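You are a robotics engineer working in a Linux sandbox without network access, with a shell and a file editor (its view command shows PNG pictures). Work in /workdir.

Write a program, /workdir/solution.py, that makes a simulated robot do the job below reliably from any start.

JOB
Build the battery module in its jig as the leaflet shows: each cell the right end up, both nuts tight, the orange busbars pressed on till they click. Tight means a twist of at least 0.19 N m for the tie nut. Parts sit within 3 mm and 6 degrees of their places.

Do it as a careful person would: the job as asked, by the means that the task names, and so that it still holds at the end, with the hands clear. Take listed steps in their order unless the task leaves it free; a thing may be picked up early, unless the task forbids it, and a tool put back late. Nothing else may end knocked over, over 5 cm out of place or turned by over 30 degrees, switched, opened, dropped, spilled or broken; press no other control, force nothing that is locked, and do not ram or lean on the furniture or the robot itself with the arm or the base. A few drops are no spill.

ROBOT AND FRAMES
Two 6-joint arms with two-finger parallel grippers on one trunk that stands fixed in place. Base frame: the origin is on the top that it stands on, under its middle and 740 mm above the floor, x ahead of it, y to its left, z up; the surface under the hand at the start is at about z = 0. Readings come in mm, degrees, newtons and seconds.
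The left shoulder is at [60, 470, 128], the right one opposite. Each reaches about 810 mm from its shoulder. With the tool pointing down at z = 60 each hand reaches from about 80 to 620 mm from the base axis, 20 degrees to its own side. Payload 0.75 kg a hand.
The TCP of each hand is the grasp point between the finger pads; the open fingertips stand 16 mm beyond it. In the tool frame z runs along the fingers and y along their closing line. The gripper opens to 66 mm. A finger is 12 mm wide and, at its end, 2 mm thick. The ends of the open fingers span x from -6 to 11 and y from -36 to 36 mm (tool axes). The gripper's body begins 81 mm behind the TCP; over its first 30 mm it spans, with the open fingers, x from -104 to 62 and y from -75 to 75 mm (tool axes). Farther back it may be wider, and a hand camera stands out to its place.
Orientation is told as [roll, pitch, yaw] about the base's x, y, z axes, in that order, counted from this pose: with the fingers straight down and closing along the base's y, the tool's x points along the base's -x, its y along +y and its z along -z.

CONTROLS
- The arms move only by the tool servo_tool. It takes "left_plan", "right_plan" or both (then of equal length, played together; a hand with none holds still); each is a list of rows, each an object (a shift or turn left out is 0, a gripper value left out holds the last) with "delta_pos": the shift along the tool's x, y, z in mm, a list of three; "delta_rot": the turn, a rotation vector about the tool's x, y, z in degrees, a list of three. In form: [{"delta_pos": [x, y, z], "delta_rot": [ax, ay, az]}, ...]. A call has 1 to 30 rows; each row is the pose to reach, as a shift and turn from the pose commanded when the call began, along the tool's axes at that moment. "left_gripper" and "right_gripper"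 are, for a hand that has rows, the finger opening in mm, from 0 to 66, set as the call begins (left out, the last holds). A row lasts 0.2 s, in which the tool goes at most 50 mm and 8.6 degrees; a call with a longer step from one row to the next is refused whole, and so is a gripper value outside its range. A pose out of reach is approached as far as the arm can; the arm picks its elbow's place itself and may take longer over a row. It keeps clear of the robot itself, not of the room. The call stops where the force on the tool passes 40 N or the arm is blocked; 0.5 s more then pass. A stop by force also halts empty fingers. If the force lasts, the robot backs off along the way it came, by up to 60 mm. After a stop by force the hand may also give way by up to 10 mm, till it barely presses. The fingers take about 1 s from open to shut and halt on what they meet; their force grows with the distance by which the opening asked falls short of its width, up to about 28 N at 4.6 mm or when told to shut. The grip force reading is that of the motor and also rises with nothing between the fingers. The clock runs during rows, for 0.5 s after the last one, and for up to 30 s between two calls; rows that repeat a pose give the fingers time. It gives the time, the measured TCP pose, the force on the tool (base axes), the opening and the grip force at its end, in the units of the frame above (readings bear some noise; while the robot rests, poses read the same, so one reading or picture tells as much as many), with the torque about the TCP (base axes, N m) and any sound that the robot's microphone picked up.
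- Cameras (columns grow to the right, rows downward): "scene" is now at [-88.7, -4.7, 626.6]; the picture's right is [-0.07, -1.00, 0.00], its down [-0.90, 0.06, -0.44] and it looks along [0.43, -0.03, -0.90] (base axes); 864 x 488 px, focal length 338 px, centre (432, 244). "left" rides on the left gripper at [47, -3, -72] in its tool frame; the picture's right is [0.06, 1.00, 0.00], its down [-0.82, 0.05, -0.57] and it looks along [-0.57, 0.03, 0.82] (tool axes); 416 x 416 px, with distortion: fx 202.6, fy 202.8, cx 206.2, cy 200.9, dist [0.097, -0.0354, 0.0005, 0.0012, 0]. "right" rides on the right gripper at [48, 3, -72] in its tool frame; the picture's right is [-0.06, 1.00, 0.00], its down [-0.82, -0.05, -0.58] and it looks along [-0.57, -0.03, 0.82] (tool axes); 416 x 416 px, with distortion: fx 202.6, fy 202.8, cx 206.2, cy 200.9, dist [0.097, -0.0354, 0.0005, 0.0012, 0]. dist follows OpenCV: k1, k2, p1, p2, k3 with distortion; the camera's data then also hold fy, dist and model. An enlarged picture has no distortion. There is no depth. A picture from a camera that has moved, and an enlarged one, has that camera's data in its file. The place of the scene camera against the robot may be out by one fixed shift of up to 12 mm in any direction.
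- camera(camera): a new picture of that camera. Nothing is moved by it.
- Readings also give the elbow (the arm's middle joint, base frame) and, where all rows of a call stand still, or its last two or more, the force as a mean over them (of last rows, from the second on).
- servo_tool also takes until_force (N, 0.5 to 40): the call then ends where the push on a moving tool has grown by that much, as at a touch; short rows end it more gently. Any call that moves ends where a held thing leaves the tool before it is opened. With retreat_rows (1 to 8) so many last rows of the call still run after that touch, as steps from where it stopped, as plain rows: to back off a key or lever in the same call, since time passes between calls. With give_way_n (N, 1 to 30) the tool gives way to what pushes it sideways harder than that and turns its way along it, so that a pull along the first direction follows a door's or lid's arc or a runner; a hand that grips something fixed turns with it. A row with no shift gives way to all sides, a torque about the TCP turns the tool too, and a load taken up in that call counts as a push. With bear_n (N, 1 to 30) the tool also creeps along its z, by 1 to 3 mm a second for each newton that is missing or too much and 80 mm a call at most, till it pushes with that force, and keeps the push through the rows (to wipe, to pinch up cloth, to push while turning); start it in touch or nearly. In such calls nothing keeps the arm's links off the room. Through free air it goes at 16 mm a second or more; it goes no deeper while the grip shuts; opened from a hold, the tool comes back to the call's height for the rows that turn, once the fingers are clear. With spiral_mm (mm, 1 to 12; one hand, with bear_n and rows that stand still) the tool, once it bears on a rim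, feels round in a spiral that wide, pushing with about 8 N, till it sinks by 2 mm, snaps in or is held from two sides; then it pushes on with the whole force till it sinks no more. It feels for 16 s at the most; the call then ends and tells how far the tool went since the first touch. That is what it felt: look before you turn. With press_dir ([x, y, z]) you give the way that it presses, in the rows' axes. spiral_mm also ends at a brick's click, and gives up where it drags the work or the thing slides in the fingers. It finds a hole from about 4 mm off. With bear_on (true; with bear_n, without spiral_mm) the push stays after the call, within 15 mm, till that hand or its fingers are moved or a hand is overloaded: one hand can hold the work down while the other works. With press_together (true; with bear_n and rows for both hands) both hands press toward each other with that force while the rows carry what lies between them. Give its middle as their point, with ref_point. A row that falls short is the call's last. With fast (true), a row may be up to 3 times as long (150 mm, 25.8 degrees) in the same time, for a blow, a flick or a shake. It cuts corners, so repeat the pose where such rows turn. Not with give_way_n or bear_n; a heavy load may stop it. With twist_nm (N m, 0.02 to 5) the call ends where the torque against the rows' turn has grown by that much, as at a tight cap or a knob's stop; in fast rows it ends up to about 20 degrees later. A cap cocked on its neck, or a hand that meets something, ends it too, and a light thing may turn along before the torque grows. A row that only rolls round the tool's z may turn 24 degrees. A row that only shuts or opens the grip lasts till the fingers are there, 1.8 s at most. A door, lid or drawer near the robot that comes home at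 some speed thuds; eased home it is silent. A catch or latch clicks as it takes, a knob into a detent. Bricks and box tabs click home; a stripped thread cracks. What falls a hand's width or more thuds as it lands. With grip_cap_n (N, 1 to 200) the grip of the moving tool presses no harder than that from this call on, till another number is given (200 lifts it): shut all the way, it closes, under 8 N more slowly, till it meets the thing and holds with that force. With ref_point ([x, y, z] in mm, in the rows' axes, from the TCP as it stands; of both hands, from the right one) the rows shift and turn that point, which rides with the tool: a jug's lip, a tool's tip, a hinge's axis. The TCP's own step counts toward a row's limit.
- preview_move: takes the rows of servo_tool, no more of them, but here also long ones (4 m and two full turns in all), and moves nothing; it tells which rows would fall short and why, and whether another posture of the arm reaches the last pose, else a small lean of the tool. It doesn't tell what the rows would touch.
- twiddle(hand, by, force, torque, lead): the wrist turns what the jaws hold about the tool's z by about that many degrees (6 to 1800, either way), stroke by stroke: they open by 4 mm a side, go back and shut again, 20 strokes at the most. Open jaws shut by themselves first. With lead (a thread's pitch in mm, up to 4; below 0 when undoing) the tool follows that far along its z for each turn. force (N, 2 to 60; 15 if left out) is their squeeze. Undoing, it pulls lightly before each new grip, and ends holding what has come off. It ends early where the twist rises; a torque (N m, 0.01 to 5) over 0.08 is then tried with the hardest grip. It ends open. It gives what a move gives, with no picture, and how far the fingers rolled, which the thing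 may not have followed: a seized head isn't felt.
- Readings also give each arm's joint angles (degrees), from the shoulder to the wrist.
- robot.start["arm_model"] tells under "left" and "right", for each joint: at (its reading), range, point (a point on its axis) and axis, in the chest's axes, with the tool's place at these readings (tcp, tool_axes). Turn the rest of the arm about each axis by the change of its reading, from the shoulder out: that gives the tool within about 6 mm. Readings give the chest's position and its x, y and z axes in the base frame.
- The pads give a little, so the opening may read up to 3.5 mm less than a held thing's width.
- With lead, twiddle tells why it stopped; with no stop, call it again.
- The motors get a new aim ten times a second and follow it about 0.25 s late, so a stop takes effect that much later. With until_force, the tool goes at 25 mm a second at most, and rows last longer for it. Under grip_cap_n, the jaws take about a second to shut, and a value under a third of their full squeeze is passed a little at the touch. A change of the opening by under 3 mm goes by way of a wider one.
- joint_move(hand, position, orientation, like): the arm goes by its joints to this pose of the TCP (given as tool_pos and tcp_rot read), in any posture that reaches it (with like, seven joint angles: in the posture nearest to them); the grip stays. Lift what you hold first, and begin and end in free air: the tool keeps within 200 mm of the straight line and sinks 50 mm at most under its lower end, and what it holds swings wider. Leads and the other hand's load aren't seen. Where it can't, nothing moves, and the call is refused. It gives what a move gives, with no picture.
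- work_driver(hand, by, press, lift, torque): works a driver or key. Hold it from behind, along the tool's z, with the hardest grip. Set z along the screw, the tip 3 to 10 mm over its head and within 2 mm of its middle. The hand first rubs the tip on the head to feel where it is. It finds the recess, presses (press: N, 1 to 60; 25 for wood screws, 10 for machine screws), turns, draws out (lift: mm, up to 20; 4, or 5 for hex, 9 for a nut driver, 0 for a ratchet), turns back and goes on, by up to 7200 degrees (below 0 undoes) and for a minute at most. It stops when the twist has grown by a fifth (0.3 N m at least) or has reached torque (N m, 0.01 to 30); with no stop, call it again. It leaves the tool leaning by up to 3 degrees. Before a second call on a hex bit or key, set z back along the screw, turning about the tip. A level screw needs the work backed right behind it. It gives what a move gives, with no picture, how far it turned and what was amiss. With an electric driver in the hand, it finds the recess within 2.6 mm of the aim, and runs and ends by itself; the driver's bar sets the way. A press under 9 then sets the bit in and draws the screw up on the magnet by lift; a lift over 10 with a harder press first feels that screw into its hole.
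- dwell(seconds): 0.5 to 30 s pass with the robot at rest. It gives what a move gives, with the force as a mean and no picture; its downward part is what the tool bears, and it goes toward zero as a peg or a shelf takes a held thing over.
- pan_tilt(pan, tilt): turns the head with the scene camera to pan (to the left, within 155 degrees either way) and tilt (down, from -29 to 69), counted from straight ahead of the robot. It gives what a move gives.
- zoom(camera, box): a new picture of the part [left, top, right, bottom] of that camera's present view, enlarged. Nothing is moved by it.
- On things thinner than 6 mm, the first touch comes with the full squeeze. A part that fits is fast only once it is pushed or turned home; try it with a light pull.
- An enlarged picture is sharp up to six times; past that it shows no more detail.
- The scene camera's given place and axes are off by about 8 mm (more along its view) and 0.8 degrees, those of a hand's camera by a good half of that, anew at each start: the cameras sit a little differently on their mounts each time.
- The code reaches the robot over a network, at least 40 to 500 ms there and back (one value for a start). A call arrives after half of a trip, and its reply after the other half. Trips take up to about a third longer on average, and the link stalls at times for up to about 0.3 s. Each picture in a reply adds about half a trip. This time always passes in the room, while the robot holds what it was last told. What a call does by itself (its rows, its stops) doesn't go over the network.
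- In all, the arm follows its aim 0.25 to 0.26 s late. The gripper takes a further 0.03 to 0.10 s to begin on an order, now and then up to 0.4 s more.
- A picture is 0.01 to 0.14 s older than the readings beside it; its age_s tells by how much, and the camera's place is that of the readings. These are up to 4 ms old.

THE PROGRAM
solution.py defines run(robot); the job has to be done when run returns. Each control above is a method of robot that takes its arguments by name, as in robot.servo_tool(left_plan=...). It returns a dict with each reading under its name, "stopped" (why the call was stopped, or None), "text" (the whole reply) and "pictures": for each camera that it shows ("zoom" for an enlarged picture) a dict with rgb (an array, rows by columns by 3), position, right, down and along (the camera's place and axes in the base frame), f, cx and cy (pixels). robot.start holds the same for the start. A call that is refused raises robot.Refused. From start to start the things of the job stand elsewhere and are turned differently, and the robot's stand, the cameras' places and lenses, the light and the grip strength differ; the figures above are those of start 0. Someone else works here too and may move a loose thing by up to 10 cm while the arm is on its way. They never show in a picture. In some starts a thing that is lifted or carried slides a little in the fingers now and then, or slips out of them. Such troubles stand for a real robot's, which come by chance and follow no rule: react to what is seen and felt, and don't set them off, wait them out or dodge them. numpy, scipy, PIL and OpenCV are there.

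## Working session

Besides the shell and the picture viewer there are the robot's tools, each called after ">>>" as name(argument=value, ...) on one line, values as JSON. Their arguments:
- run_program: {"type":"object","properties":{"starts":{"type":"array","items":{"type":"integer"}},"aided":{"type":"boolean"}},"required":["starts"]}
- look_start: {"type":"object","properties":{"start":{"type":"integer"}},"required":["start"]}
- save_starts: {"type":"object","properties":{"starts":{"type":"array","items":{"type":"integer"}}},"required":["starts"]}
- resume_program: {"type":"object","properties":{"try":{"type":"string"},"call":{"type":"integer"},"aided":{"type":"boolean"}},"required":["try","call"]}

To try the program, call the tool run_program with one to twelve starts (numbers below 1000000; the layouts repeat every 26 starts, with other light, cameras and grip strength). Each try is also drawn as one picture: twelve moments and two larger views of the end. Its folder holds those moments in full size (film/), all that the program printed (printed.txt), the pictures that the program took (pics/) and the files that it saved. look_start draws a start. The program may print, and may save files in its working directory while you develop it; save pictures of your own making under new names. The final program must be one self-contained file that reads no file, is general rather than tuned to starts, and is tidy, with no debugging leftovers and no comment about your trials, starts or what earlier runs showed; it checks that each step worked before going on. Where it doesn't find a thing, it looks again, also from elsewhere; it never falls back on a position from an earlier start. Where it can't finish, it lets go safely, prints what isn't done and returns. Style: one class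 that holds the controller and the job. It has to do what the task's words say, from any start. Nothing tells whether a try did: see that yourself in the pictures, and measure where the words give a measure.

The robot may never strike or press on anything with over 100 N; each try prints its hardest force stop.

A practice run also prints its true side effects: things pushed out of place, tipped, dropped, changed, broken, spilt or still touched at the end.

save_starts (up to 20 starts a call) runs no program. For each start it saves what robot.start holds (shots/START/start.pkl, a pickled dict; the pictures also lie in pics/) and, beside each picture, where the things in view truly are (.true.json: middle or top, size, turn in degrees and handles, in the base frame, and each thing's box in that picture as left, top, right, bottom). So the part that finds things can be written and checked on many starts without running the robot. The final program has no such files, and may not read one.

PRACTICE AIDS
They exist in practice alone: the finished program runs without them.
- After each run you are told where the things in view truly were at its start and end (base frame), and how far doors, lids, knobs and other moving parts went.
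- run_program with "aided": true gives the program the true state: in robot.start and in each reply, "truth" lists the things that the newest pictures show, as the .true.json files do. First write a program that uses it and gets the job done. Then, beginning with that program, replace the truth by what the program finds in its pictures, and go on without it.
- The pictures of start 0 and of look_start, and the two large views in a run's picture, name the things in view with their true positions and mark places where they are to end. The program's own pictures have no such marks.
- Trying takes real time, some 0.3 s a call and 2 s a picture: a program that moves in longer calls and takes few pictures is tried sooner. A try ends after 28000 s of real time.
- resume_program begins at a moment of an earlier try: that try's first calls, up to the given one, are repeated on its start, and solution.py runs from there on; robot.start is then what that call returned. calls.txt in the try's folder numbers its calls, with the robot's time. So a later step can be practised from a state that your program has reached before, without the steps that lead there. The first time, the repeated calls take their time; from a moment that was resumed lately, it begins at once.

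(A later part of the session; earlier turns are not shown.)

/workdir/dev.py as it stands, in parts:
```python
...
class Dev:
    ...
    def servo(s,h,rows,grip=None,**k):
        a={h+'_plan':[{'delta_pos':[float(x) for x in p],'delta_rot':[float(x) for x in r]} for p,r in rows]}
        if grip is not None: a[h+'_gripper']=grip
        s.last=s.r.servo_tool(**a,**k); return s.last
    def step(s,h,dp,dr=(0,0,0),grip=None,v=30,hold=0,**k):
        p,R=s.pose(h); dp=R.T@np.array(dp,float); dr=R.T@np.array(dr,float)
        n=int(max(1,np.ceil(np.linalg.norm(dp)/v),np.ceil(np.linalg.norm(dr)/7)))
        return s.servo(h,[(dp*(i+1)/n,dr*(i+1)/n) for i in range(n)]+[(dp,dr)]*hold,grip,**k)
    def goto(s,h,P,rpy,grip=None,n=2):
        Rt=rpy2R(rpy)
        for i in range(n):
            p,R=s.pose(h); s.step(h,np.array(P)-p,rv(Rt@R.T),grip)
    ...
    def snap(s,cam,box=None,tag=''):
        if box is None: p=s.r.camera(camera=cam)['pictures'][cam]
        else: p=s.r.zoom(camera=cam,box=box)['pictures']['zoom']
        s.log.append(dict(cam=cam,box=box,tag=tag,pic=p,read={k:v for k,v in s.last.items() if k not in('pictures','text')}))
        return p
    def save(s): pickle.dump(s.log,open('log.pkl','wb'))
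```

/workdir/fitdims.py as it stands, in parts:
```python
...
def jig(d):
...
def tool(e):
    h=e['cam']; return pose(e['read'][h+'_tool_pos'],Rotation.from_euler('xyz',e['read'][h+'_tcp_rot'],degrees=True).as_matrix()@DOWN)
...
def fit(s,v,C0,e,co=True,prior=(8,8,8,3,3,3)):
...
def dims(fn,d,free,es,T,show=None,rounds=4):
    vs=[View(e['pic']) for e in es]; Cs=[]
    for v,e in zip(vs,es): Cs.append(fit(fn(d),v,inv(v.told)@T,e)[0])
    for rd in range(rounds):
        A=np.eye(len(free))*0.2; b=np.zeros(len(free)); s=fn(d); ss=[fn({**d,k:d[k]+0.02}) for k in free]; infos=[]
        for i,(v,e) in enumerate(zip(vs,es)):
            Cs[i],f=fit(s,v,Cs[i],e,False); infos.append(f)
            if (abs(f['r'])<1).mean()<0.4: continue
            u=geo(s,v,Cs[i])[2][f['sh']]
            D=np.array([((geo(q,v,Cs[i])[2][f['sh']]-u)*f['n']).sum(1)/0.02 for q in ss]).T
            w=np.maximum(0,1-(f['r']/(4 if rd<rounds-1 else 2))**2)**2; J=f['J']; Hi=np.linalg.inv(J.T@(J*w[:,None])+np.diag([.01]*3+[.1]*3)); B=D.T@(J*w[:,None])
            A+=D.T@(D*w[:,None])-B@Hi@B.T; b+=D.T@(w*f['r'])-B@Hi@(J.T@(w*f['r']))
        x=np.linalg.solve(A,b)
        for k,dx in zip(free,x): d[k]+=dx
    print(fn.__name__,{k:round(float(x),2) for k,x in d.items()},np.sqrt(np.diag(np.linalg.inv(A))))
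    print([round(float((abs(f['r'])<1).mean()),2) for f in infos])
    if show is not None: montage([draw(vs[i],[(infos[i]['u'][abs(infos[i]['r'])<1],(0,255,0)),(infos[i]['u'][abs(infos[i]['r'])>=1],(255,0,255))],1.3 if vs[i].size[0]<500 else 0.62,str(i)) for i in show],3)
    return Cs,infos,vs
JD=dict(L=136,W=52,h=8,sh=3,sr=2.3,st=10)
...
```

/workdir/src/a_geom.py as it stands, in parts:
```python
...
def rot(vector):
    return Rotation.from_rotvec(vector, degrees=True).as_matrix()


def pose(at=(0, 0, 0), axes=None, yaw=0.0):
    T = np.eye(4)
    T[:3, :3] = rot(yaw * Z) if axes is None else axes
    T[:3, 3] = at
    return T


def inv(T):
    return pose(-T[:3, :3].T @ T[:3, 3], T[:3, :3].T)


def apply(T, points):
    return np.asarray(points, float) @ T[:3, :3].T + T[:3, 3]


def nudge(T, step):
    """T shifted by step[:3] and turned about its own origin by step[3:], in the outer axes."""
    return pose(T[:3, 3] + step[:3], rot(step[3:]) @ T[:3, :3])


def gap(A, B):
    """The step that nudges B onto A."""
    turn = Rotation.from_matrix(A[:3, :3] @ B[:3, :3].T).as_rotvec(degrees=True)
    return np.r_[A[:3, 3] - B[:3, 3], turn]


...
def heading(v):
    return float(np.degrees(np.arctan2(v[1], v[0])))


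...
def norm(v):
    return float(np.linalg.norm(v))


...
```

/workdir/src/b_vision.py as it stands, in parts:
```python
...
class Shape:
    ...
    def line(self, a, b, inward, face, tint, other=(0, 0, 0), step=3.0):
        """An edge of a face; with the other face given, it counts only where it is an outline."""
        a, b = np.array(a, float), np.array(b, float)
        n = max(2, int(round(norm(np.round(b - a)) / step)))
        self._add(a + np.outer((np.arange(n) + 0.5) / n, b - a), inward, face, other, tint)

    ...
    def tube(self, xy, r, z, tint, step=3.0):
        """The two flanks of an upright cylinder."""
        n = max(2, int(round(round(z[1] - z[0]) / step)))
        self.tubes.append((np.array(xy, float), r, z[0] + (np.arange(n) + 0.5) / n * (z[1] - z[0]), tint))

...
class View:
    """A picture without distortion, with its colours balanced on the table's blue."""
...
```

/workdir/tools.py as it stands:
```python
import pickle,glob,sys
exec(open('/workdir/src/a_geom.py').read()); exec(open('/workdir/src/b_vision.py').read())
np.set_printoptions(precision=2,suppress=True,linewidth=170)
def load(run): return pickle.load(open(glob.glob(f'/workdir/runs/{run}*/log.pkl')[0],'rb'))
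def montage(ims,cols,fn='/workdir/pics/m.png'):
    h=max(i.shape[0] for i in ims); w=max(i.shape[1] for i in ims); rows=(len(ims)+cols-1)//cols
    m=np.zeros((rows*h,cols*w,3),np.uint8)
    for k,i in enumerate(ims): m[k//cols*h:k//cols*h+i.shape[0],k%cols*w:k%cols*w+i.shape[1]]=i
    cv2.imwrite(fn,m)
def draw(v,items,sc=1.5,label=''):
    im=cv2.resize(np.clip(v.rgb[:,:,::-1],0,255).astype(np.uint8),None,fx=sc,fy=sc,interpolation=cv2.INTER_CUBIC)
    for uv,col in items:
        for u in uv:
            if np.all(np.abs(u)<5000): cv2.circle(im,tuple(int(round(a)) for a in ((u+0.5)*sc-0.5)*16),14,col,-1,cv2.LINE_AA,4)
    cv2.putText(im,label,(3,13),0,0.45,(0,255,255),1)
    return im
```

View /workdir/pics/m.png

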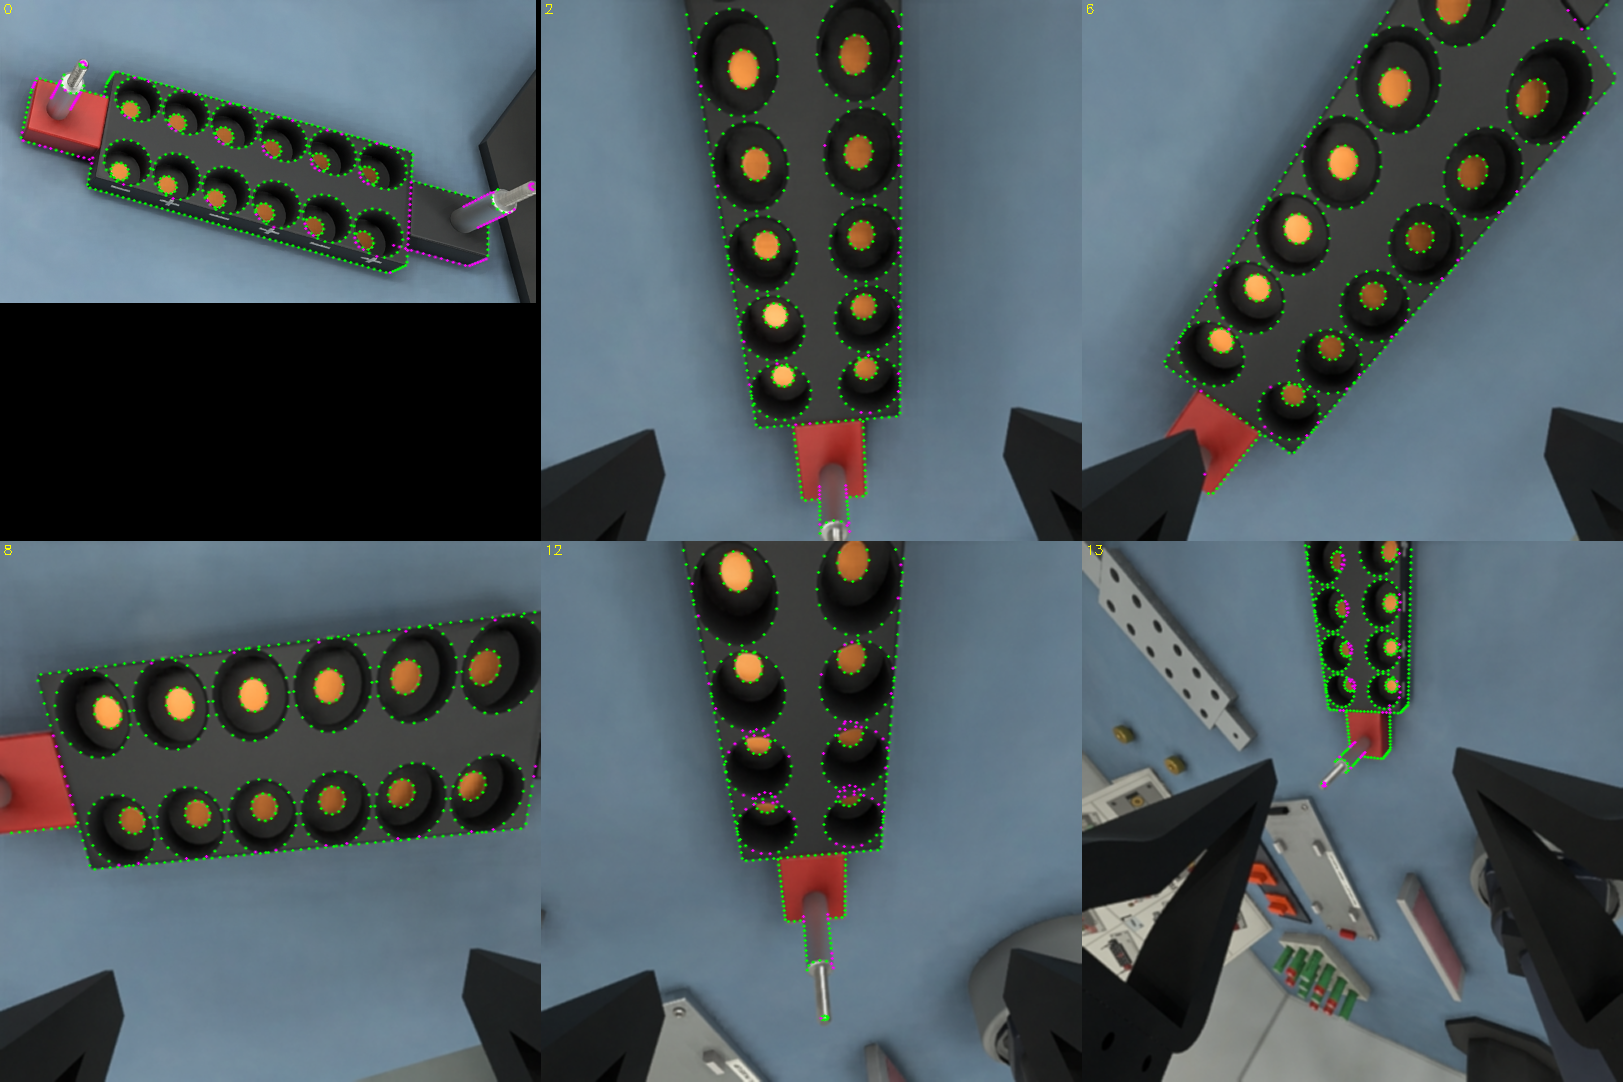

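```bash
cd /workdir; sed -i "s/ss=\[fn({\*\*d,k:d\[k\]+0.02}) for k in free\]/sg=[0.02 if len(geo(fn({**d,k:d[k]+0.02}),vs[0],Cs[0])[0])==len(geo(s,vs[0],Cs[0])[0]) else -0.02 for k in free]; ss=[fn({**d,k:d[k]+g}) for k,g in zip(free,sg)]/; s#.sum(1)/0.02 for q in ss\]#.sum(1)/g for q,g in zip(ss,sg)]#" fitdims.py
sed -i 's/n = max(2, int(round(norm(np.round(b - a)) \/ step)))/n = max(2, int(round(norm(b - a) \/ step)))/; s/n = max(2, int(round(round(z\[1\] - z\[0\]) \/ step)))/n = max(2, int(round((z[1] - z[0]) \/ step)))/' src/b_vision.py
for w in plate bus; do python3 fitdims.py $w; done; cp pics/m.png pics/m0.png; python3 fitdims.py jig; python3 -c "
import cv2,numpy as np
a=cv2.imread('pics/m0.png');b=cv2.imread('pics/m.png'); cv2.imwrite('pics/m.png',cv2.resize(np.vstack([a,b]),None,fx=.8,fy=.8,interpolation=cv2.INTER_AREA))"
```

```text
plate {'L': 98.5, 'W': 5.2, 'z0': 2.59, 'z1': 43.11, 'pl': 78.31} [0.03 1.47 0.17 0.16]
[0.94, 1.0, 0.82, 0.97, 0.72, 0.74, 0.98]
bus {'L': 25.39, 'W': 28.55, 'z0': 10.13, 'z1': 10.84, 'z2': 29.0} [0.12 0.13 0.43 0.55]
[0.85, 0.74, 0.73, 0.79, 0.72, 0.75, 0.79]
jig {'L': 135.2, 'W': 51.24, 'h': 8.0, 'sh': 3.24, 'sr': 2.06, 'st': 10.55} [0.04 0.04 0.11 0.02 0.12]
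[0.98, 1.0, 0.96, 0.96, 0.96, 1.0, 0.94, 1.0, 0.94, 1.0, 1.0, 1.0, 1.0, 1.0, 1.0, 1.0, 0.97, 1.0, 0.43, 1.0, 1.0, 1.0, 1.0, 1.0, 1.0, 1.0, 1.0, 0.95, 0.53, 1.0, 0.96, 0.91, 0.99, 0.99, 1.0, 0.96, 1.0, 0.95, 0.99, 1.0, 0.98, 0.98, 0.96, 0.88, 0.93, 1.0, 0.97, 1.0, 1.0, 1.0, 1.0, 0.97, 1.0, 0.94, 0.57, 0.98, 0.98, 0.98, 1.0, 1.0, 1.0, 0.99, 1.0]
```

View /workdir/pics/m.png

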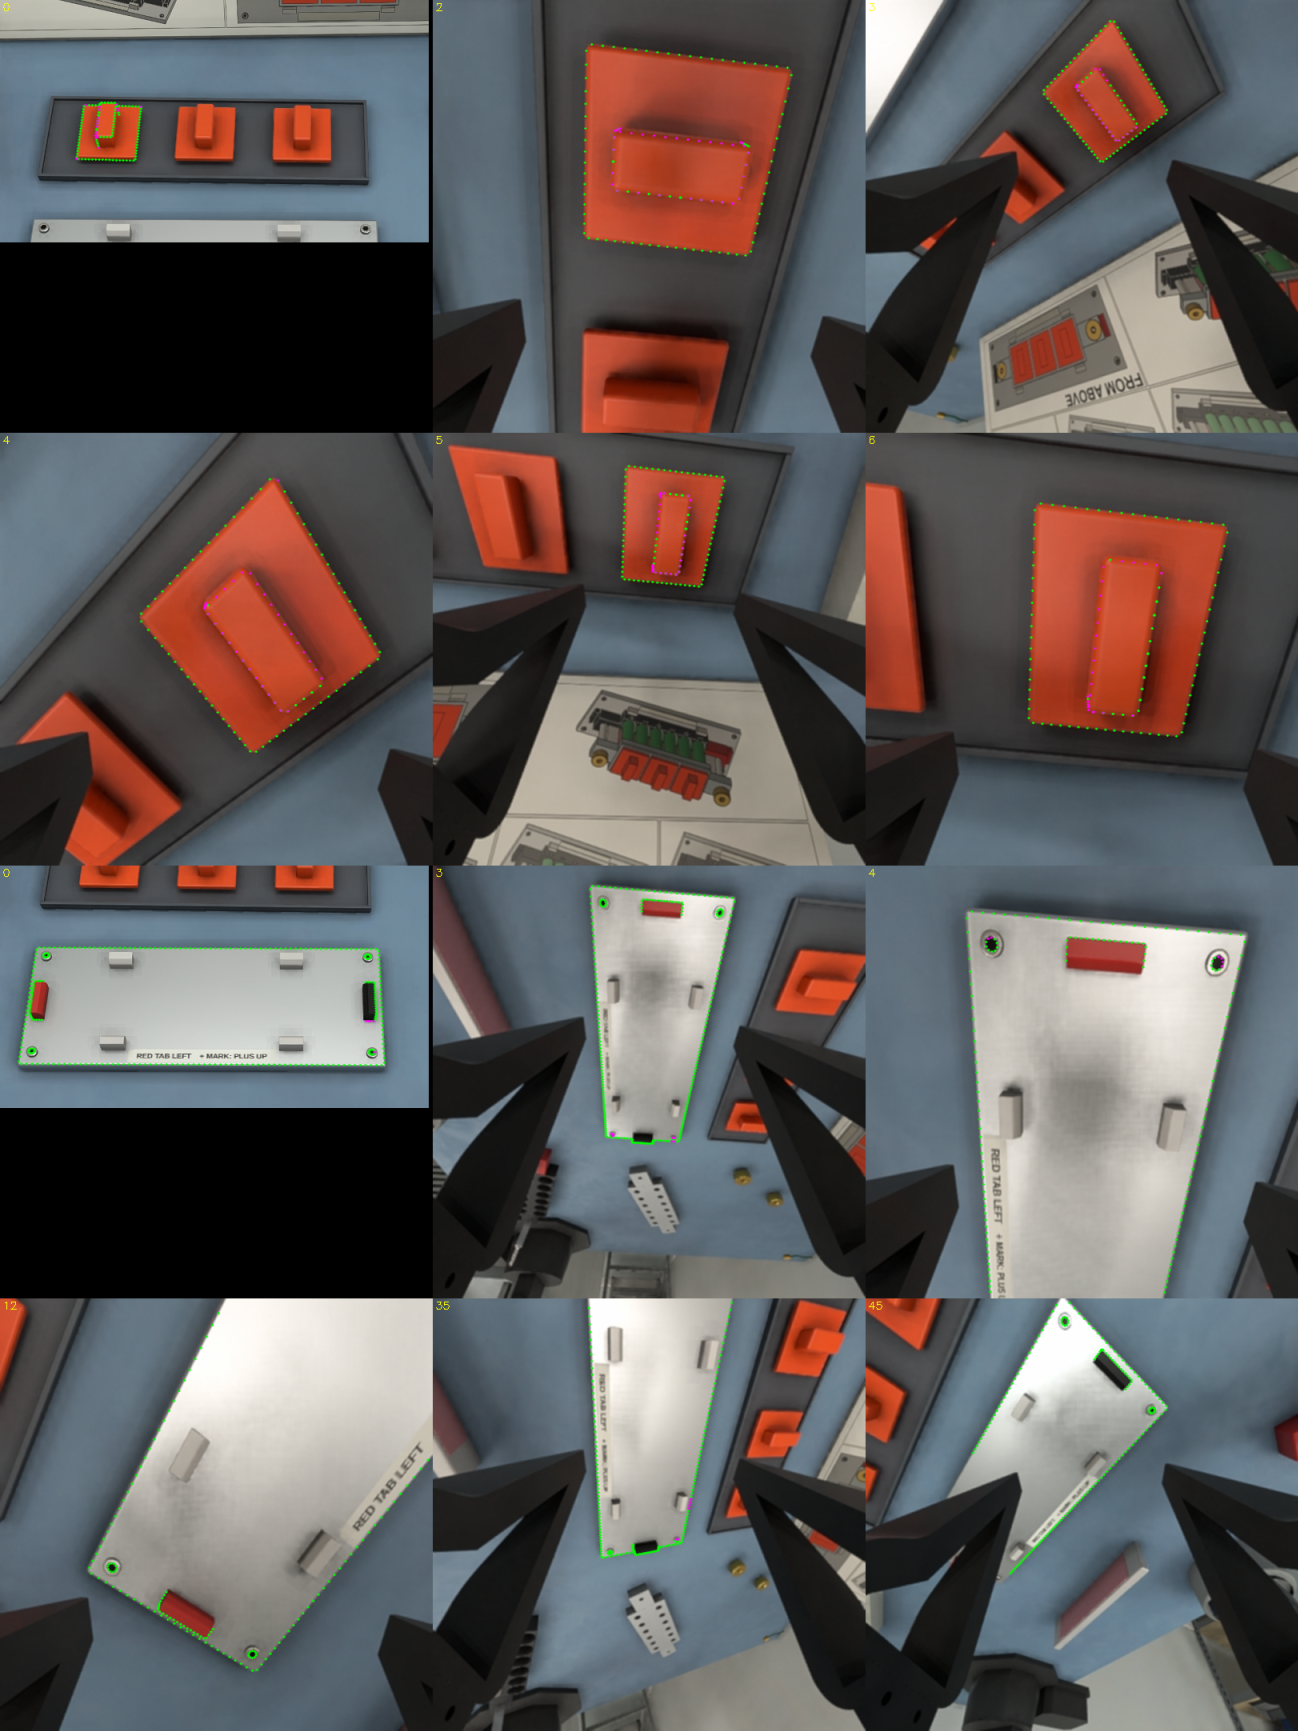

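```bash
cd /workdir; cat > t2.py <<'EOF'
from fitdims import *
L=load('005'); es=[e for e in L if e['tag']=='jig']
JD.update(L=135.2,W=51.24,sh=3.2,sr=2.06,st=10.5); s=jig(JD)
v=View(es[0]['pic']); C,f=fit(s,v,inv(v.told)@pose((283,58,0),yaw=-91),es[0]); J=v.told@C
print(J[:3,3],gap(J,pose(yaw=-91))[3:])
J=pose((*J[:2,3],0),yaw=heading(J[:,0]))
out=[]
for e in es[1:]:
    v=View(e['pic']); C,f=fit(s,v,inv(v.told)@J,e)
    cam=J@inv(C); mount=inv(tool(e))@v.told
    T=cam@inv(mount); g=gap(T,tool(e)); sd=np.sqrt(np.diag(np.linalg.inv(f['H']+np.eye(6)*1e-3)))
    ok=(abs(f['r'])<1).mean()
    out.append((e,C,f['H'],ok))
    if e['box'][0]==0 or ok<0.8: print(e['cam'][0],e['box'][0],np.round(e['read'][e['cam']+'_tool_pos']),np.round(e['read'][e['cam']+'_tcp_rot']),'err',g,'sd',sd[[2,3]],round(ok,2))
pickle.dump((J,out),open('t2.pkl','wb'))
EOF
python3 t2.py
```

```text
[267.44  68.26  -2.49] [0.35 0.42 0.89]
l 0 [260. 145. 149.] [   1.    0. -140.] err [-15.05   9.99   1.12   0.05  -0.04   1.01] sd [0.53 0.94] 1.0
l 0 [275. 135. 138.] [ -0.  -0. -91.] err [-11.21   4.64   1.38  -0.     1.17   1.05] sd [0.25 0.16] 0.96
l 0 [298. 142. 139.] [ -0.   0. -45.] err [-6.09  1.52  0.82  0.04  1.72  1.05] sd [0.47 0.94] 1.0
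l 0 [305. 157. 132.] [ 1.  1. -0.] err [-2.13  4.66  1.65 -1.26  1.36  0.8 ] sd [2.04 1.21] 1.0
l 0 [300. 177. 140.] [-0.  0. 45.] err [ 1.15  9.24  1.32 -1.39  1.51  0.98] sd [2.04 0.89] 1.0
l 0 [281. 142. 149.] [ -0.   1. 119.] err [-2.97 15.45  0.98 -0.82  1.22  1.08] sd [0.87 0.63] 1.0
l 0 [282. 142. 149.] [ -0.   1. 119.] err [-3.07 15.5   1.   -0.84  1.15  1.08] sd [0.87 0.63] 1.0
l 0 [300.  83. 140.] [ -0.   0. -44.] err [-9.22 -8.55  1.31  0.18  0.38  0.95] sd [1.59 5.2 ] 0.88
l 0 [303.  96. 128.] [ 1.  1. -0.] err [-1.2   3.17  0.67 -0.25  1.72  1.01] sd [0.33 0.52] 1.0
l 0 [299. 117. 140.] [-0. -0. 45.] err [ 1.22  8.83  0.92 -0.91  1.59  0.97] sd [0.81 0.57] 1.0
l 0 [286.  86. 151.] [ -0.   1. 116.] err [-2.27 14.79  0.74 -0.54  1.37  0.91] sd [1.  0.6] 1.0
l 0 [286.  85. 151.] [ -0.   2. 116.] err [-1.72 15.02  0.7  -0.55  1.42  0.9 ] sd [1.   0.59] 1.0
l 0 [298.  22. 140.] [  0.   0. -44.] err [-7.51  1.94  1.01  0.28  1.03  0.8 ] sd [0.62 0.58] 1.0
l 0 [305.  36. 125.] [ 1.  1. -1.] err [-2.12  3.06  0.35 -0.06  1.23  0.88] sd [0.45 0.51] 0.95
l 0 [297.  57. 141.] [ 0.  0. 45.] err [-3.07  8.82  1.92 -0.83 -0.    0.79] sd [2.04 5.42] 1.0
l 0 [281. 138. 152.] [  0. -26. -90.] err [-10.93   5.47   3.42  -0.38   0.86   0.94] sd [1.58 0.41] 0.91
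l 0 [280.  30. 141.] [  1.  19. -90.] err [-12.11   4.34  -0.85   0.44   0.58   0.63] sd [0.49 0.35] 0.99
l 0 [232.  74. 131.] [ 19.   2. -90.] err [-12.58   3.67  -4.34   0.55   0.35   1.42] sd [1.38 0.37] 0.96
l 0 [327.  76. 153.] [-19.  -1. -90.] err [-9.95  3.46  4.59  0.08  1.09  0.49] sd [1.6  0.49] 0.95
r 0 [305. -39. 144.] [ 0. -0. -0.] err [-12.17   4.73   1.84   0.17  -1.03  -2.49] sd [1.81 1.27] 1.0
r 0 [299. -23. 154.] [ 0. -1. 44.] err [-4.29  2.22  1.52  0.24  0.02 -2.54] sd [0.6  1.07] 0.98
r 0 [281. -14. 142.] [-0. -0. 90.] err [-1.82  5.65  1.79 -0.18 -0.95 -2.65] sd [0.28 0.18] 0.89
r 0 [261. -22. 121.] [  2.   1. 135.] err [ 0.41  8.99  1.57  0.66 -0.89 -2.65] sd [0.57 0.71] 1.0
r 0 [302.  19. 158.] [ 2. -1.  1.] err [-11.06   5.21   1.07  -0.19  -0.51  -2.67] sd [0.21 0.41] 1.0
r 0 [300.  37. 140.] [-0.  0. 44.] err [-4.51  4.57  1.46 -0.57  0.08 -2.72] sd [0.42 0.91] 1.0
r 0 [281.  45. 140.] [ 0.  0. 90.] err [-1.79  5.29  1.33 -0.12 -0.93 -2.71] sd [0.85 0.39] 0.97
r 0 [263.  38. 120.] [  2.   1. 135.] err [-0.41 10.69  1.59  0.1  -1.35 -2.6 ] sd [0.7 0.8] 0.95
r 0 [277.  55. 149.] [ 0. -1. 82.] err [-2.06  3.07  1.6   0.19 -0.67 -2.66] sd [1.16 0.56] 0.99
r 0 [277.  55. 129.] [ 1.  1. 81.] err [-1.72  2.55  1.49  0.19 -0.56 -2.58] sd [1.28 0.57] 0.98
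r 0 [277.  55. 138.] [ 1. -0. 81.] err [-1.91  2.58  1.49  0.27 -0.63 -2.61] sd [1.25 0.59] 1.0
r 0 [277.  56. 136.] [ 1. -0. 84.] err [-1.94  4.85  1.28 -0.14 -0.75 -2.72] sd [1.   0.48] 0.99
```

```bash
cd /workdir; cat > kin.py <<'EOF'
from tools import *
from scipy.optimize import least_squares
AM=pickle.load(open('/workdir/shots/1/start.pkl','rb'))['arm_model']
I6=[0,1,3,4,5,6]
class Kin:
    def __init__(s,h,am=AM):
        m=am[h]; s.at=np.array(m['at'])[I6]; s.p=np.array(m['point'])[I6]+[0,0,128]; s.a=np.array(m['axis'])[I6]; s.a/=np.linalg.norm(s.a,axis=1,keepdims=True)
        s.T=pose(np.array(m['tcp'])+[0,0,128],Rotation.from_matrix(np.array(m['tool_axes']).T).as_matrix())
    def fk(s,q,jac=False):
        T=np.eye(4); ps=[];ax=[]
        for p,a,d in zip(s.p,s.a,q-s.at):
            ps.append(apply(T,p)); ax.append(T[:3,:3]@a); R=rot(a*d); T=T@pose(p-R@p,R)
        T=T@s.T
        if not jac: return T
        ps=np.array(ps);ax=np.array(ax)
        return T,np.c_[np.cross(ax,T[:3,3]-ps)*np.pi/180,ax].T,ps,ax
    def ik(s,T,q):
        q=np.array(q,float)
        for i in range(20):
            F,J,_,_=s.fk(q,True); d=np.linalg.solve(J.T@J+1e-6*np.eye(6),J.T@gap(T,F)); q+=d/max(1,abs(d).max()/15)
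            if abs(d).max()<1e-4: break
        return q
EOF
cat > t3.py <<'EOF'
from kin import *
from fitdims import tool
J,out=pickle.load(open('t2.pkl','rb'))
for h in ('left','right'):
    K=Kin(h); D=[]
    for e,C,H,ok in out:
        if e['cam']!=h or ok<0.85: continue
        v=View(e['pic']); q=np.array(e['read'][h+'_joint angles'])[I6]
        D.append((e,C,H,v.told,q,inv(tool(e))@v.told))
    M=D[0][5]; print(M[:3,3],np.array([gap(d[5],M) for d in D]).std(0))
    print('fk vs reading',np.array([gap(K.fk(d[4]),tool(d[0])) for d in D]).mean(0),np.array([gap(K.fk(d[4]),tool(d[0])) for d in D]).std(0))
    qs=[K.ik(d[3]@inv(M),d[4]) for d in D]
    def grav(q):
        T,Jq,ps,ax=K.fk(q,True); c=[(ps[1]+ps[2])/2,(ps[2]+ps[4])/2,T[:3,3]-T[:3,2]*110]; m=[.8,.9,.8]
        return np.array([sum(np.cross(c[k]-ps[j],-Z*m[k]*9.81e-3)@ax[j] for k in range(3) if k>=[0,0,1,2,2,2][j]) for j in range(6)])
    gs=[grav(q) for q in qs]
    def res(x,use,detail=False):
        r=[];gg=[]
        for d,q,g in zip(D,qs,gs):
            cam=K.fk(q+x[:6]+use*x[15:21]*g)@nudge(M,x[6:12]); Jg=nudge(J,np.r_[x[12:14],0,0,0,x[14]])
            g6=gap(d[1],inv(cam)@Jg); Lc=np.linalg.cholesky(d[2]+np.eye(6)*1e-6); r.append(Lc.T@g6)
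            tcp=apply(inv(M),[0,0,60]); p=apply(inv(d[1]),tcp); gg.append(apply(Jg,p)-apply(cam,tcp))
        if detail: return np.array(r),np.array(gg)
        return np.r_[np.concatenate(r),x/np.array([2]*6+[5,5,5,.6,.6,.6,10,10,1]+[.3]*6)]
    for use in (0,1):
        s=least_squares(res,np.zeros(21),args=(use,),loss='soft_l1',f_scale=2); r,gg=res(s.x,use,True)
        print(h,s.x[:6],s.x[6:12],s.x[12:15],s.x[15:],'\n chi',np.sqrt((r**2).mean()),'mm',np.sqrt(np.median(gg**2,0)))
    print(np.c_[np.sqrt((r**2).sum(1)),gg][::2].T)
EOF
python3 t3.py
```

```text
[ 48.52  -3.32 -70.21] [0.75 0.74 0.2  0.03 0.04 0.03]
fk vs reading [ 0.03  0.05 -0.06  0.01  0.    0.01] [0.21 0.24 0.32 0.07 0.06 0.06]
left [-0.31  0.12 -0.05  1.4   0.36  0.46] [-4.82 -5.66 -2.25 -0.1   0.44  0.02] [ 2.88 -9.47  0.03] [0. 0. 0. 0. 0. 0.] 
 chi 1.6197925213836872 mm [0.47 0.49 0.3 ]
left [-0.27 -0.19 -0.18  1.37  0.26  0.51] [-4.87 -5.45 -2.51 -0.04  0.45  0.02] [ 2.31 -8.75  0.06] [-0.    0.02  0.11  0.09 -0.3   0.  ] 
 chi 1.595520900084886 mm [0.55 0.44 0.31]
[[  1.2    1.29   2.68   1.49   1.13   0.73   0.94  19.76   3.08   1.6    1.02   3.17   1.98   3.07   1.41   1.94   1.35   2.01   2.01]
 [ -1.58  -0.18  -0.08  -0.64  -0.13  -0.    -0.02  -1.9   -0.09  -0.13   0.07   0.58  -0.98  -0.57  -2.84  -0.94  -1.13  -0.83  -0.58]
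 [ -0.13   0.03  -0.09   0.69   0.84   0.14   0.18 -10.4   -0.22   0.45  -0.38  -0.18  -0.13  -0.43   0.15  -0.01  -0.24  -2.4   -0.68]
 [ -0.33  -0.31  -0.74   0.27  -0.12  -0.26  -0.23  -0.05  -0.46  -0.35  -0.3   -0.32  -0.07  -0.54   0.89  -0.71  -0.2   -1.95  -0.05]]
[ 47.53   3.17 -71.44] [0.13 0.21 0.12 0.03 0.03 0.03]
fk vs reading [-0.17  0.03 -0.19 -0.01  0.01 -0.  ] [0.25 0.16 0.26 0.05 0.05 0.05]
right [ 0.23  0.23 -0.24 -0.04 -0.62  2.15] [ 2.57 -2.09 -3.35  0.82  0.63  0.2 ] [ 4.22 -5.46  0.54] [0. 0. 0. 0. 0. 0.] 
 chi 4.3639342789538 mm [0.68 0.84 0.22]
right [ 0.21 -0.11 -1.84 -0.04 -0.41  2.12] [ 2.43 -2.02 -1.63  0.83  0.67  0.2 ] [ 4.25 -5.6   0.55] [-0.    0.03  0.4   0.07 -0.5  -0.  ] 
 chi 4.289686806323137 mm [0.69 0.82 0.23]
[[ 1.7   2.08  1.45  1.27  4.82  3.68  1.5   3.84  1.47  1.46  1.02  1.5 ]
 [-2.05  0.86  0.25  0.59 -1.51  0.48  0.19  0.2   0.52  0.6   0.55  0.31]
 [-0.5  -1.09  0.12  0.02 -0.12  0.69  0.14  1.53 -0.8  -1.55 -1.39  0.17]
 [-0.23 -0.43 -0.27 -0.51 -0.6  -0.24 -0.4  -0.03 -0.04 -0.23 -0.23 -0.45]]
```

```bash
cd /workdir; cat > solution.py <<'EOF'
import sys,os; sys.path.insert(0,'/workdir')
from dev import Dev
from kin import *
def run(robot):
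    d=Dev(robot); h='left'; K=Kin(h,robot.start['arm_model']); rec=[]
    def tool(): p,R=d.pose(h); return pose(p,R)
    def note(tag,qc): rec.append((tag,qc.copy(),K.ik(tool(),np.array(d.last[h+'_joint angles'])[I6]),np.r_[d.last[h+'_force'],d.last[h+'_moment']],np.array(d.last[h+'_joint angles'])[I6]))
    qc=np.array(d.last[h+'_joint angles'])[I6]; qc=K.ik(tool(),qc)
    def go(qs):
        nonlocal qc
        C=K.fk(qc); rows=[]
        for q in qs:
            D=inv(C)@K.fk(q); rows.append((D[:3,3],Rotation.from_matrix(D[:3,:3]).as_rotvec(degrees=True)))
        d.servo(h,rows); qc=qs[-1].copy()
    def line(T):
        q1=K.ik(T,qc); n=int(max(abs(q1-qc).max()/4,1))+1; go([qc+(q1-qc)*(i+1)/n for i in range(n)])
    for k,T in enumerate((pose((280,60,110),rot(-90*Z)@DOWN),pose((300,330,150),rot(-30*Z)@DOWN))):
        line(T); note('arr',qc)
        for sg,n in ((1,8),(-1,18),(1,18)):
            for i in range(n):
                go([qc+sg*np.array([.06,.06,.1,.15,.15,.15])]); note(f'tri{k}',qc)
        for i in range(3):
            d.last=robot.dwell(seconds=2); note(f'dwell{k}',qc)
    A=pose((280,60,110),rot(-90*Z)@DOWN); B=pose((300,330,150),rot(-30*Z)@DOWN); Cc=pose((150,200,200),rot(30*Z)@DOWN)
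    for i in range(4):
        for T in (A,B,Cc): line(T); note('loop',qc)
    pickle.dump(rec,open('rec.pkl','wb'))
    # side views of the right fingers from the left camera
    d.goto('left',[300,250,200],[0,0,-90])
    d.goto('right',[300,-60,200],[0,0,0])
    d.goto('left',[300,110,200],[50,0,-90] if 0 else Rotation.from_matrix(rot(-90*Z)@rot(-45*Y)).as_euler('xyz',degrees=True))
    for yaw,g in ((0,30),(90,30),(45,30)):
        d.goto('right',[300,-60,200],[0,0,yaw],grip=g)
        d.snap('left',[0,0,416,416],'side'); d.snap('left',[140,130,276,266],'side')
    d.goto('left',[330,330,220],[0,0,0])
    d.goto('right',[270,0,70],[0,0,90])
    for g in (66,45,21,8):
        d.step('right',[0,0,0],grip=g,hold=4); d.snap('right',[0,0,416,416],'own'); d.snap('right',[104,100,312,308],'own')
    d.save()
EOF
```

```text
(no output)
```

>>> run_program(starts=[1])

```text
start 1: the program crashed; ended at 101 s after 100 calls; force stops 0; side effects: none; picture: runs/006_start1/film.png
truly, at the start (base frame, mm): lower cell holder middle [86.0, -235.0, 47.0], turned -106.0 degrees; cooling plate middle [115.0, 138.0, 21.0], turned -82.0 degrees; upper cell holder middle [308.0, -268.0, 7.0], turned 109.0 degrees; module cell middle [397.0, 362.0, 39.0], turned -77.0 degrees; module cell middle [342.0, 395.0, 39.0], turned -30.0 degrees; module cell middle [362.0, 309.0, 39.0], turned 17.0 degrees; module cell middle [431.0, 415.0, 39.0], turned 64.0 degrees; module cell middle [461.0, 287.0, 39.0], turned 111.0 degrees; module cell middle [371.0, 266.0, 39.0], turned 158.0 degrees; module cell middle [416.0, 276.0, 39.0], turned -155.0 degrees; module cell middle [352.0, 352.0, 39.0], turned -108.0 degrees; module cell middle [406.0, 319.0, 39.0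], turned -61.0 degrees; module cell middle [441.0, 372.0, 39.0], turned -14.0 degrees; module cell middle [387.0, 405.0, 39.0], turned 33.0 degrees; module cell middle [451.0, 329.0, 39.0], turned 80.0 degrees; insulated busbar middle [408.0, 143.0, 17.0], turned -91.0 degrees
truly, at the end (base frame, mm): lower cell holder middle [86.0, -235.0, 47.0], turned -106.0 degrees; cooling plate middle [115.0, 138.0, 21.0], turned -82.0 degrees; upper cell holder middle [308.0, -268.0, 7.0], turned 109.0 degrees; module cell middle [397.0, 362.0, 39.0], turned -77.0 degrees; module cell middle [342.0, 395.0, 39.0], turned -30.0 degrees; module cell middle [362.0, 309.0, 39.0], turned 17.0 degrees; module cell middle [431.0, 415.0, 39.0], turned 64.0 degrees; module cell middle [461.0, 287.0, 39.0], turned 111.0 degrees; module cell middle [371.0, 266.0, 39.0], turned 158.0 degrees; module cell middle [416.0, 276.0, 39.0], turned -155.0 degrees; module cell middle [352.0, 352.0, 39.0], turned -108.0 degrees; module cell middle [406.0, 319.0, 39.0], turned -61.0 degrees; module cell middle [441.0, 372.0, 39.0], turned -14.0 degrees; module cell middle [387.0, 405.0, 39.0], turned 33.0 degrees; module cell middle [451.0, 329.0, 39.0], turned 80.0 degrees; insulated busbar middle [408.0, 143.0, 17.0], turned -91.0 degrees
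Traceback (most recent call last):
  File "solution.py", line 26, in run
    for T in (A,B,Cc): line(T); note('loop',qc)
                       ~~~~^^^
  File "solution.py", line 16, in line
    q1=K.ik(T,qc); n=int(max(abs(q1-qc).max()/4,1))+1; go([qc+(q1-qc)*(i+1)/n for i in range(n)])
                                                       ~~^^^^^^^^^^^^^^^^^^^^^^^^^^^^^^^^^^^^^^^^
  File "solution.py", line 14, in go
    d.servo(h,rows); qc=qs[-1].copy()
    ~~~~~~~^^^^^^^^
  File "/workdir/dev.py", line 15, in servo
    s.last=s.r.servo_tool(**a,**k); return s.last
           ~~~~~~~~~~~~~~^^^^^^^^^
Refused: the rows must be a list of 1 to 30 entries
```

```bash
cd /workdir; python3 -c "import matplotlib; print(matplotlib.__version__)"; cat > t4.py <<'EOF'
from kin import *
rec=pickle.load(open(glob.glob('runs/006*/rec.pkl')[0],'rb'))
K=Kin('left'); np.set_printoptions(precision=2)
for i,(tag,qc,q,F,qr) in enumerate(rec):
    T,J,_,_=K.fk(q,True); tau=J[:3].T@F[:3]*180/np.pi/1000+J[3:].T@F[3:]
    if tag in('tri1',) or (tag=='tri0' and i%2): continue
    print(tag,qc-q,tau)
EOF
python3 t4.py
```

```text
Traceback (most recent call last):
  File "<string>", line 1, in <module>
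    import matplotlib; print(matplotlib.__version__)
    ^^^^^^^^^^^^^^^^^
ModuleNotFoundError: No module named 'matplotlib'
Traceback (most recent call last):
  File "/workdir/t4.py", line 2, in <module>
    rec=pickle.load(open(glob.glob('runs/006*/rec.pkl')[0],'rb'))
                         ~~~~~~~~~~~~~~~~~~~~~~~~~~~~~~^^^
IndexError: list index out of range
```

```bash
cd /workdir; sed -i 's#n=int(max(abs(q1-qc).max()/4,1))+1#n=min(30,int(max(abs(q1-qc).max()/4,1))+1)#; s#rot(30\*Z)@DOWN#rot(-10*Z)@DOWN#' solution.py
```

```text
(no output)
```

>>> run_program(starts=[1])

```text
start 1: the program ran to its end; ended at 169 s after 142 calls; force stops 0; side effects: none; picture: runs/007_start1/film.png
truly, at the start (base frame, mm): lower cell holder middle [86.0, -235.0, 47.0], turned -106.0 degrees; cooling plate middle [115.0, 138.0, 21.0], turned -82.0 degrees; upper cell holder middle [308.0, -268.0, 7.0], turned 109.0 degrees; module cell middle [397.0, 362.0, 39.0], turned -77.0 degrees; module cell middle [342.0, 395.0, 39.0], turned -30.0 degrees; module cell middle [362.0, 309.0, 39.0], turned 17.0 degrees; module cell middle [431.0, 415.0, 39.0], turned 64.0 degrees; module cell middle [461.0, 287.0, 39.0], turned 111.0 degrees; module cell middle [371.0, 266.0, 39.0], turned 158.0 degrees; module cell middle [416.0, 276.0, 39.0], turned -155.0 degrees; module cell middle [352.0, 352.0, 39.0], turned -108.0 degrees; module cell middle [406.0, 319.0, 39.0], turned -61.0 degrees; module cell middle [441.0, 372.0, 39.0], turned -14.0 degrees; module cell middle [387.0, 405.0, 39.0], turned 33.0 degrees; module cell middle [451.0, 329.0, 39.0], turned 80.0 degrees; insulated busbar middle [408.0, 143.0, 17.0], turned -91.0 degrees
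truly, at the end (base frame, mm): lower cell holder middle [86.0, -235.0, 47.0], turned -106.0 degrees; cooling plate middle [115.0, 138.0, 21.0], turned -82.0 degrees; upper cell holder middle [308.0, -268.0, 7.0], turned 109.0 degrees; module cell middle [397.0, 362.0, 39.0], turned -77.0 degrees; module cell middle [342.0, 395.0, 39.0], turned -30.0 degrees; module cell middle [362.0, 309.0, 39.0], turned 17.0 degrees; module cell middle [431.0, 415.0, 39.0], turned 64.0 degrees; module cell middle [461.0, 287.0, 39.0], turned 111.0 degrees; module cell middle [371.0, 266.0, 39.0], turned 158.0 degrees; module cell middle [416.0, 276.0, 39.0], turned -155.0 degrees; module cell middle [352.0, 352.0, 39.0], turned -108.0 degrees; module cell middle [406.0, 319.0, 39.0], turned -61.0 degrees; module cell middle [441.0, 372.0, 39.0], turned -14.0 degrees; module cell middle [387.0, 405.0, 39.0], turned 33.0 degrees; module cell middle [451.0, 329.0, 39.0], turned 80.0 degrees; insulated busbar middle [408.0, 143.0, 17.0], turned -91.0 degrees
```

```bash
cd /workdir; sed -i 's/006/007/' t4.py; python3 t4.py
```

```text
arr [ 0.29  0.26 -0.67  0.43 -0.16 -0.31] [-0.03  0.88  3.01 -0.06  2.03  0.02]
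tri0 [ 0.1   0.11 -0.24  0.64  0.13 -0.  ] [-0.15  0.56  2.33 -0.17  1.38 -0.05]
tri0 [ 0.    0.2  -0.14  0.84  0.28 -0.3 ] [-0.38 -0.8   0.26 -0.25  0.53 -0.05]
tri0 [ 0.05  0.02  0.12  0.78 -0.03  0.01] [ 0.03 -0.92 -0.61 -0.05  0.12 -0.03]
tri0 [-0.04 -0.08  0.29  0.97  0.03 -0.28] [-0.25 -0.72 -0.13 -0.13  0.17 -0.03]
tri0 [-0.14 -0.19  0.03  0.54 -0.4  -0.54] [-0.01  0.19  1.87 -0.    1.47  0.  ]
tri0 [-0.28 -0.38 -0.04  0.47 -0.08 -0.6 ] [0.59 0.49 1.91 0.27 1.17 0.01]
tri0 [-0.36 -0.48 -0.21  0.64 -0.21 -0.56] [-0.2   0.55  0.9   0.03  0.56  0.06]
tri0 [-0.29 -0.62 -0.24  0.45 -0.38 -0.3 ] [0.06 0.77 2.61 0.11 1.72 0.05]
tri0 [-0.05 -0.76 -0.17  0.23 -0.44 -0.26] [0.02 1.34 2.68 0.05 1.36 0.05]
tri0 [-0.18 -0.86 -0.36  0.47 -0.25 -0.29] [-0.24  1.61  1.61 -0.02  0.45  0.05]
tri0 [-0.21 -0.93 -0.33  0.42 -0.24 -0.47] [0.15 1.96 2.44 0.15 0.9  0.05]
tri0 [-0.26 -1.08 -0.16  0.51 -0.31 -0.39] [-0.12  1.51  1.97  0.03  0.78  0.03]
tri0 [-0.19 -1.22 -0.06  0.55 -0.46 -0.38] [0.38 1.3  1.76 0.16 0.68 0.02]
tri0 [-0.06 -1.08  0.17  0.8  -0.12 -0.07] [ 0.05  0.06 -0.93 -0.06 -0.76 -0.02]
tri0 [ 0.03 -0.86 -0.06  0.49 -0.07  0.05] [-0.17  1.51  2.31  0.03  0.93  0.05]
tri0 [-0.02 -0.76  0.28  0.8  -0.13 -0.31] [-0.77  0.16 -0.19 -0.3  -0.33 -0.01]
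tri0 [ 0.02 -0.7   0.26  0.89  0.   -0.04] [-0.21 -1.31 -2.44 -0.14 -1.13  0.04]
tri0 [ 0.14 -0.47  0.06  0.65  0.29 -0.11] [-0.64 -0.61 -1.71 -0.38 -1.05 -0.03]
tri0 [ 0.06 -0.41  0.32  0.92  0.01  0.09] [ 0.03 -0.81 -0.91 -0.1  -0.41 -0.05]
tri0 [-0.08 -0.33  0.35  1.04 -0.03 -0.12] [ 0.08 -0.93 -0.93 -0.05 -0.38  0.  ]
tri0 [-0.01 -0.18  0.23  0.78  0.07 -0.15] [-0.17 -1.25 -1.48 -0.14 -0.49 -0.03]
tri0 [ 0.09 -0.2   0.27  0.66 -0.32 -0.1 ] [-0.26 -0.07  1.77 -0.21  1.28 -0.02]
dwell0 [ 0.07 -0.24  0.27  0.66 -0.28 -0.12] [-0.36  0.54  1.76 -0.23  0.97 -0.03]
dwell0 [ 0.05 -0.28  0.33  0.66 -0.3  -0.13] [-0.19  0.19  1.06 -0.19  0.66 -0.04]
dwell0 [ 0.04 -0.34  0.26  0.7  -0.04 -0.15] [-0.33 -1.23 -1.45 -0.09 -0.39  0.01]
arr [-0.31 -1.2   0.71  0.1  -0.41  0.26] [ 0.09 -0.2  -2.39  0.12 -1.26  0.04]
dwell1 [-0.13  0.16  0.33  0.42  0.21 -0.1 ] [-0.32 -0.56 -0.59 -0.34 -0.18 -0.03]
dwell1 [-0.17  0.14  0.3   0.41  0.16 -0.14] [-0.06 -0.53 -0.33 -0.05 -0.02  0.02]
dwell1 [-0.19  0.09  0.29  0.41  0.12 -0.16] [-0.22 -0.33 -0.11 -0.25  0.06 -0.01]
loop [ 0.14  0.19 -0.48  0.46  0.08 -0.56] [-0.17  0.61  2.81 -0.05  1.75  0.02]
loop [-0.36 -0.79  0.31  0.21 -0.02  0.08] [ 0.01 -0.05 -2.65  0.02 -1.54 -0.01]
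loop [-0.4  -0.99 -0.58  0.89  0.12 -0.61] [-0.07  1.16  1.1  -0.01 -0.25 -0.02]
loop [-0.34  0.37 -0.92  0.7   0.12 -0.8 ] [0.04 0.89 2.85 0.11 1.91 0.06]
loop [-0.74 -0.84  0.41  0.31 -0.18 -0.22] [ 0.02 -0.22 -2.58  0.03 -1.32 -0.03]
loop [-0.33 -0.92 -0.86  0.72  0.46 -0.23] [-0.02  1.27  1.33  0.03 -0.22 -0.04]
loop [-0.32  0.15 -0.41  0.61 -0.23 -0.66] [-0.03  0.69  2.81  0.02  1.94  0.02]
loop [-0.9  -0.98  0.58  0.2  -0.3  -0.55] [ 0.16 -0.24 -2.38  0.15 -1.2  -0.02]
loop [-0.23 -0.99 -0.2   0.75 -0.   -0.33] [ 0.    1.17  1.46 -0.06 -0.   -0.02]
loop [-0.33  0.56 -1.07  0.65  0.17 -0.68] [-0.2   0.64  2.78 -0.1   1.96 -0.  ]
loop [-0.35 -1.29  0.58  0.31  0.01  0.26] [-0.02 -0.25 -2.5  -0.06 -1.4  -0.02]
loop [-0.28 -1.1  -0.38  0.81  0.2  -0.18] [-0.24  0.99  1.06 -0.18 -0.2  -0.04]
```

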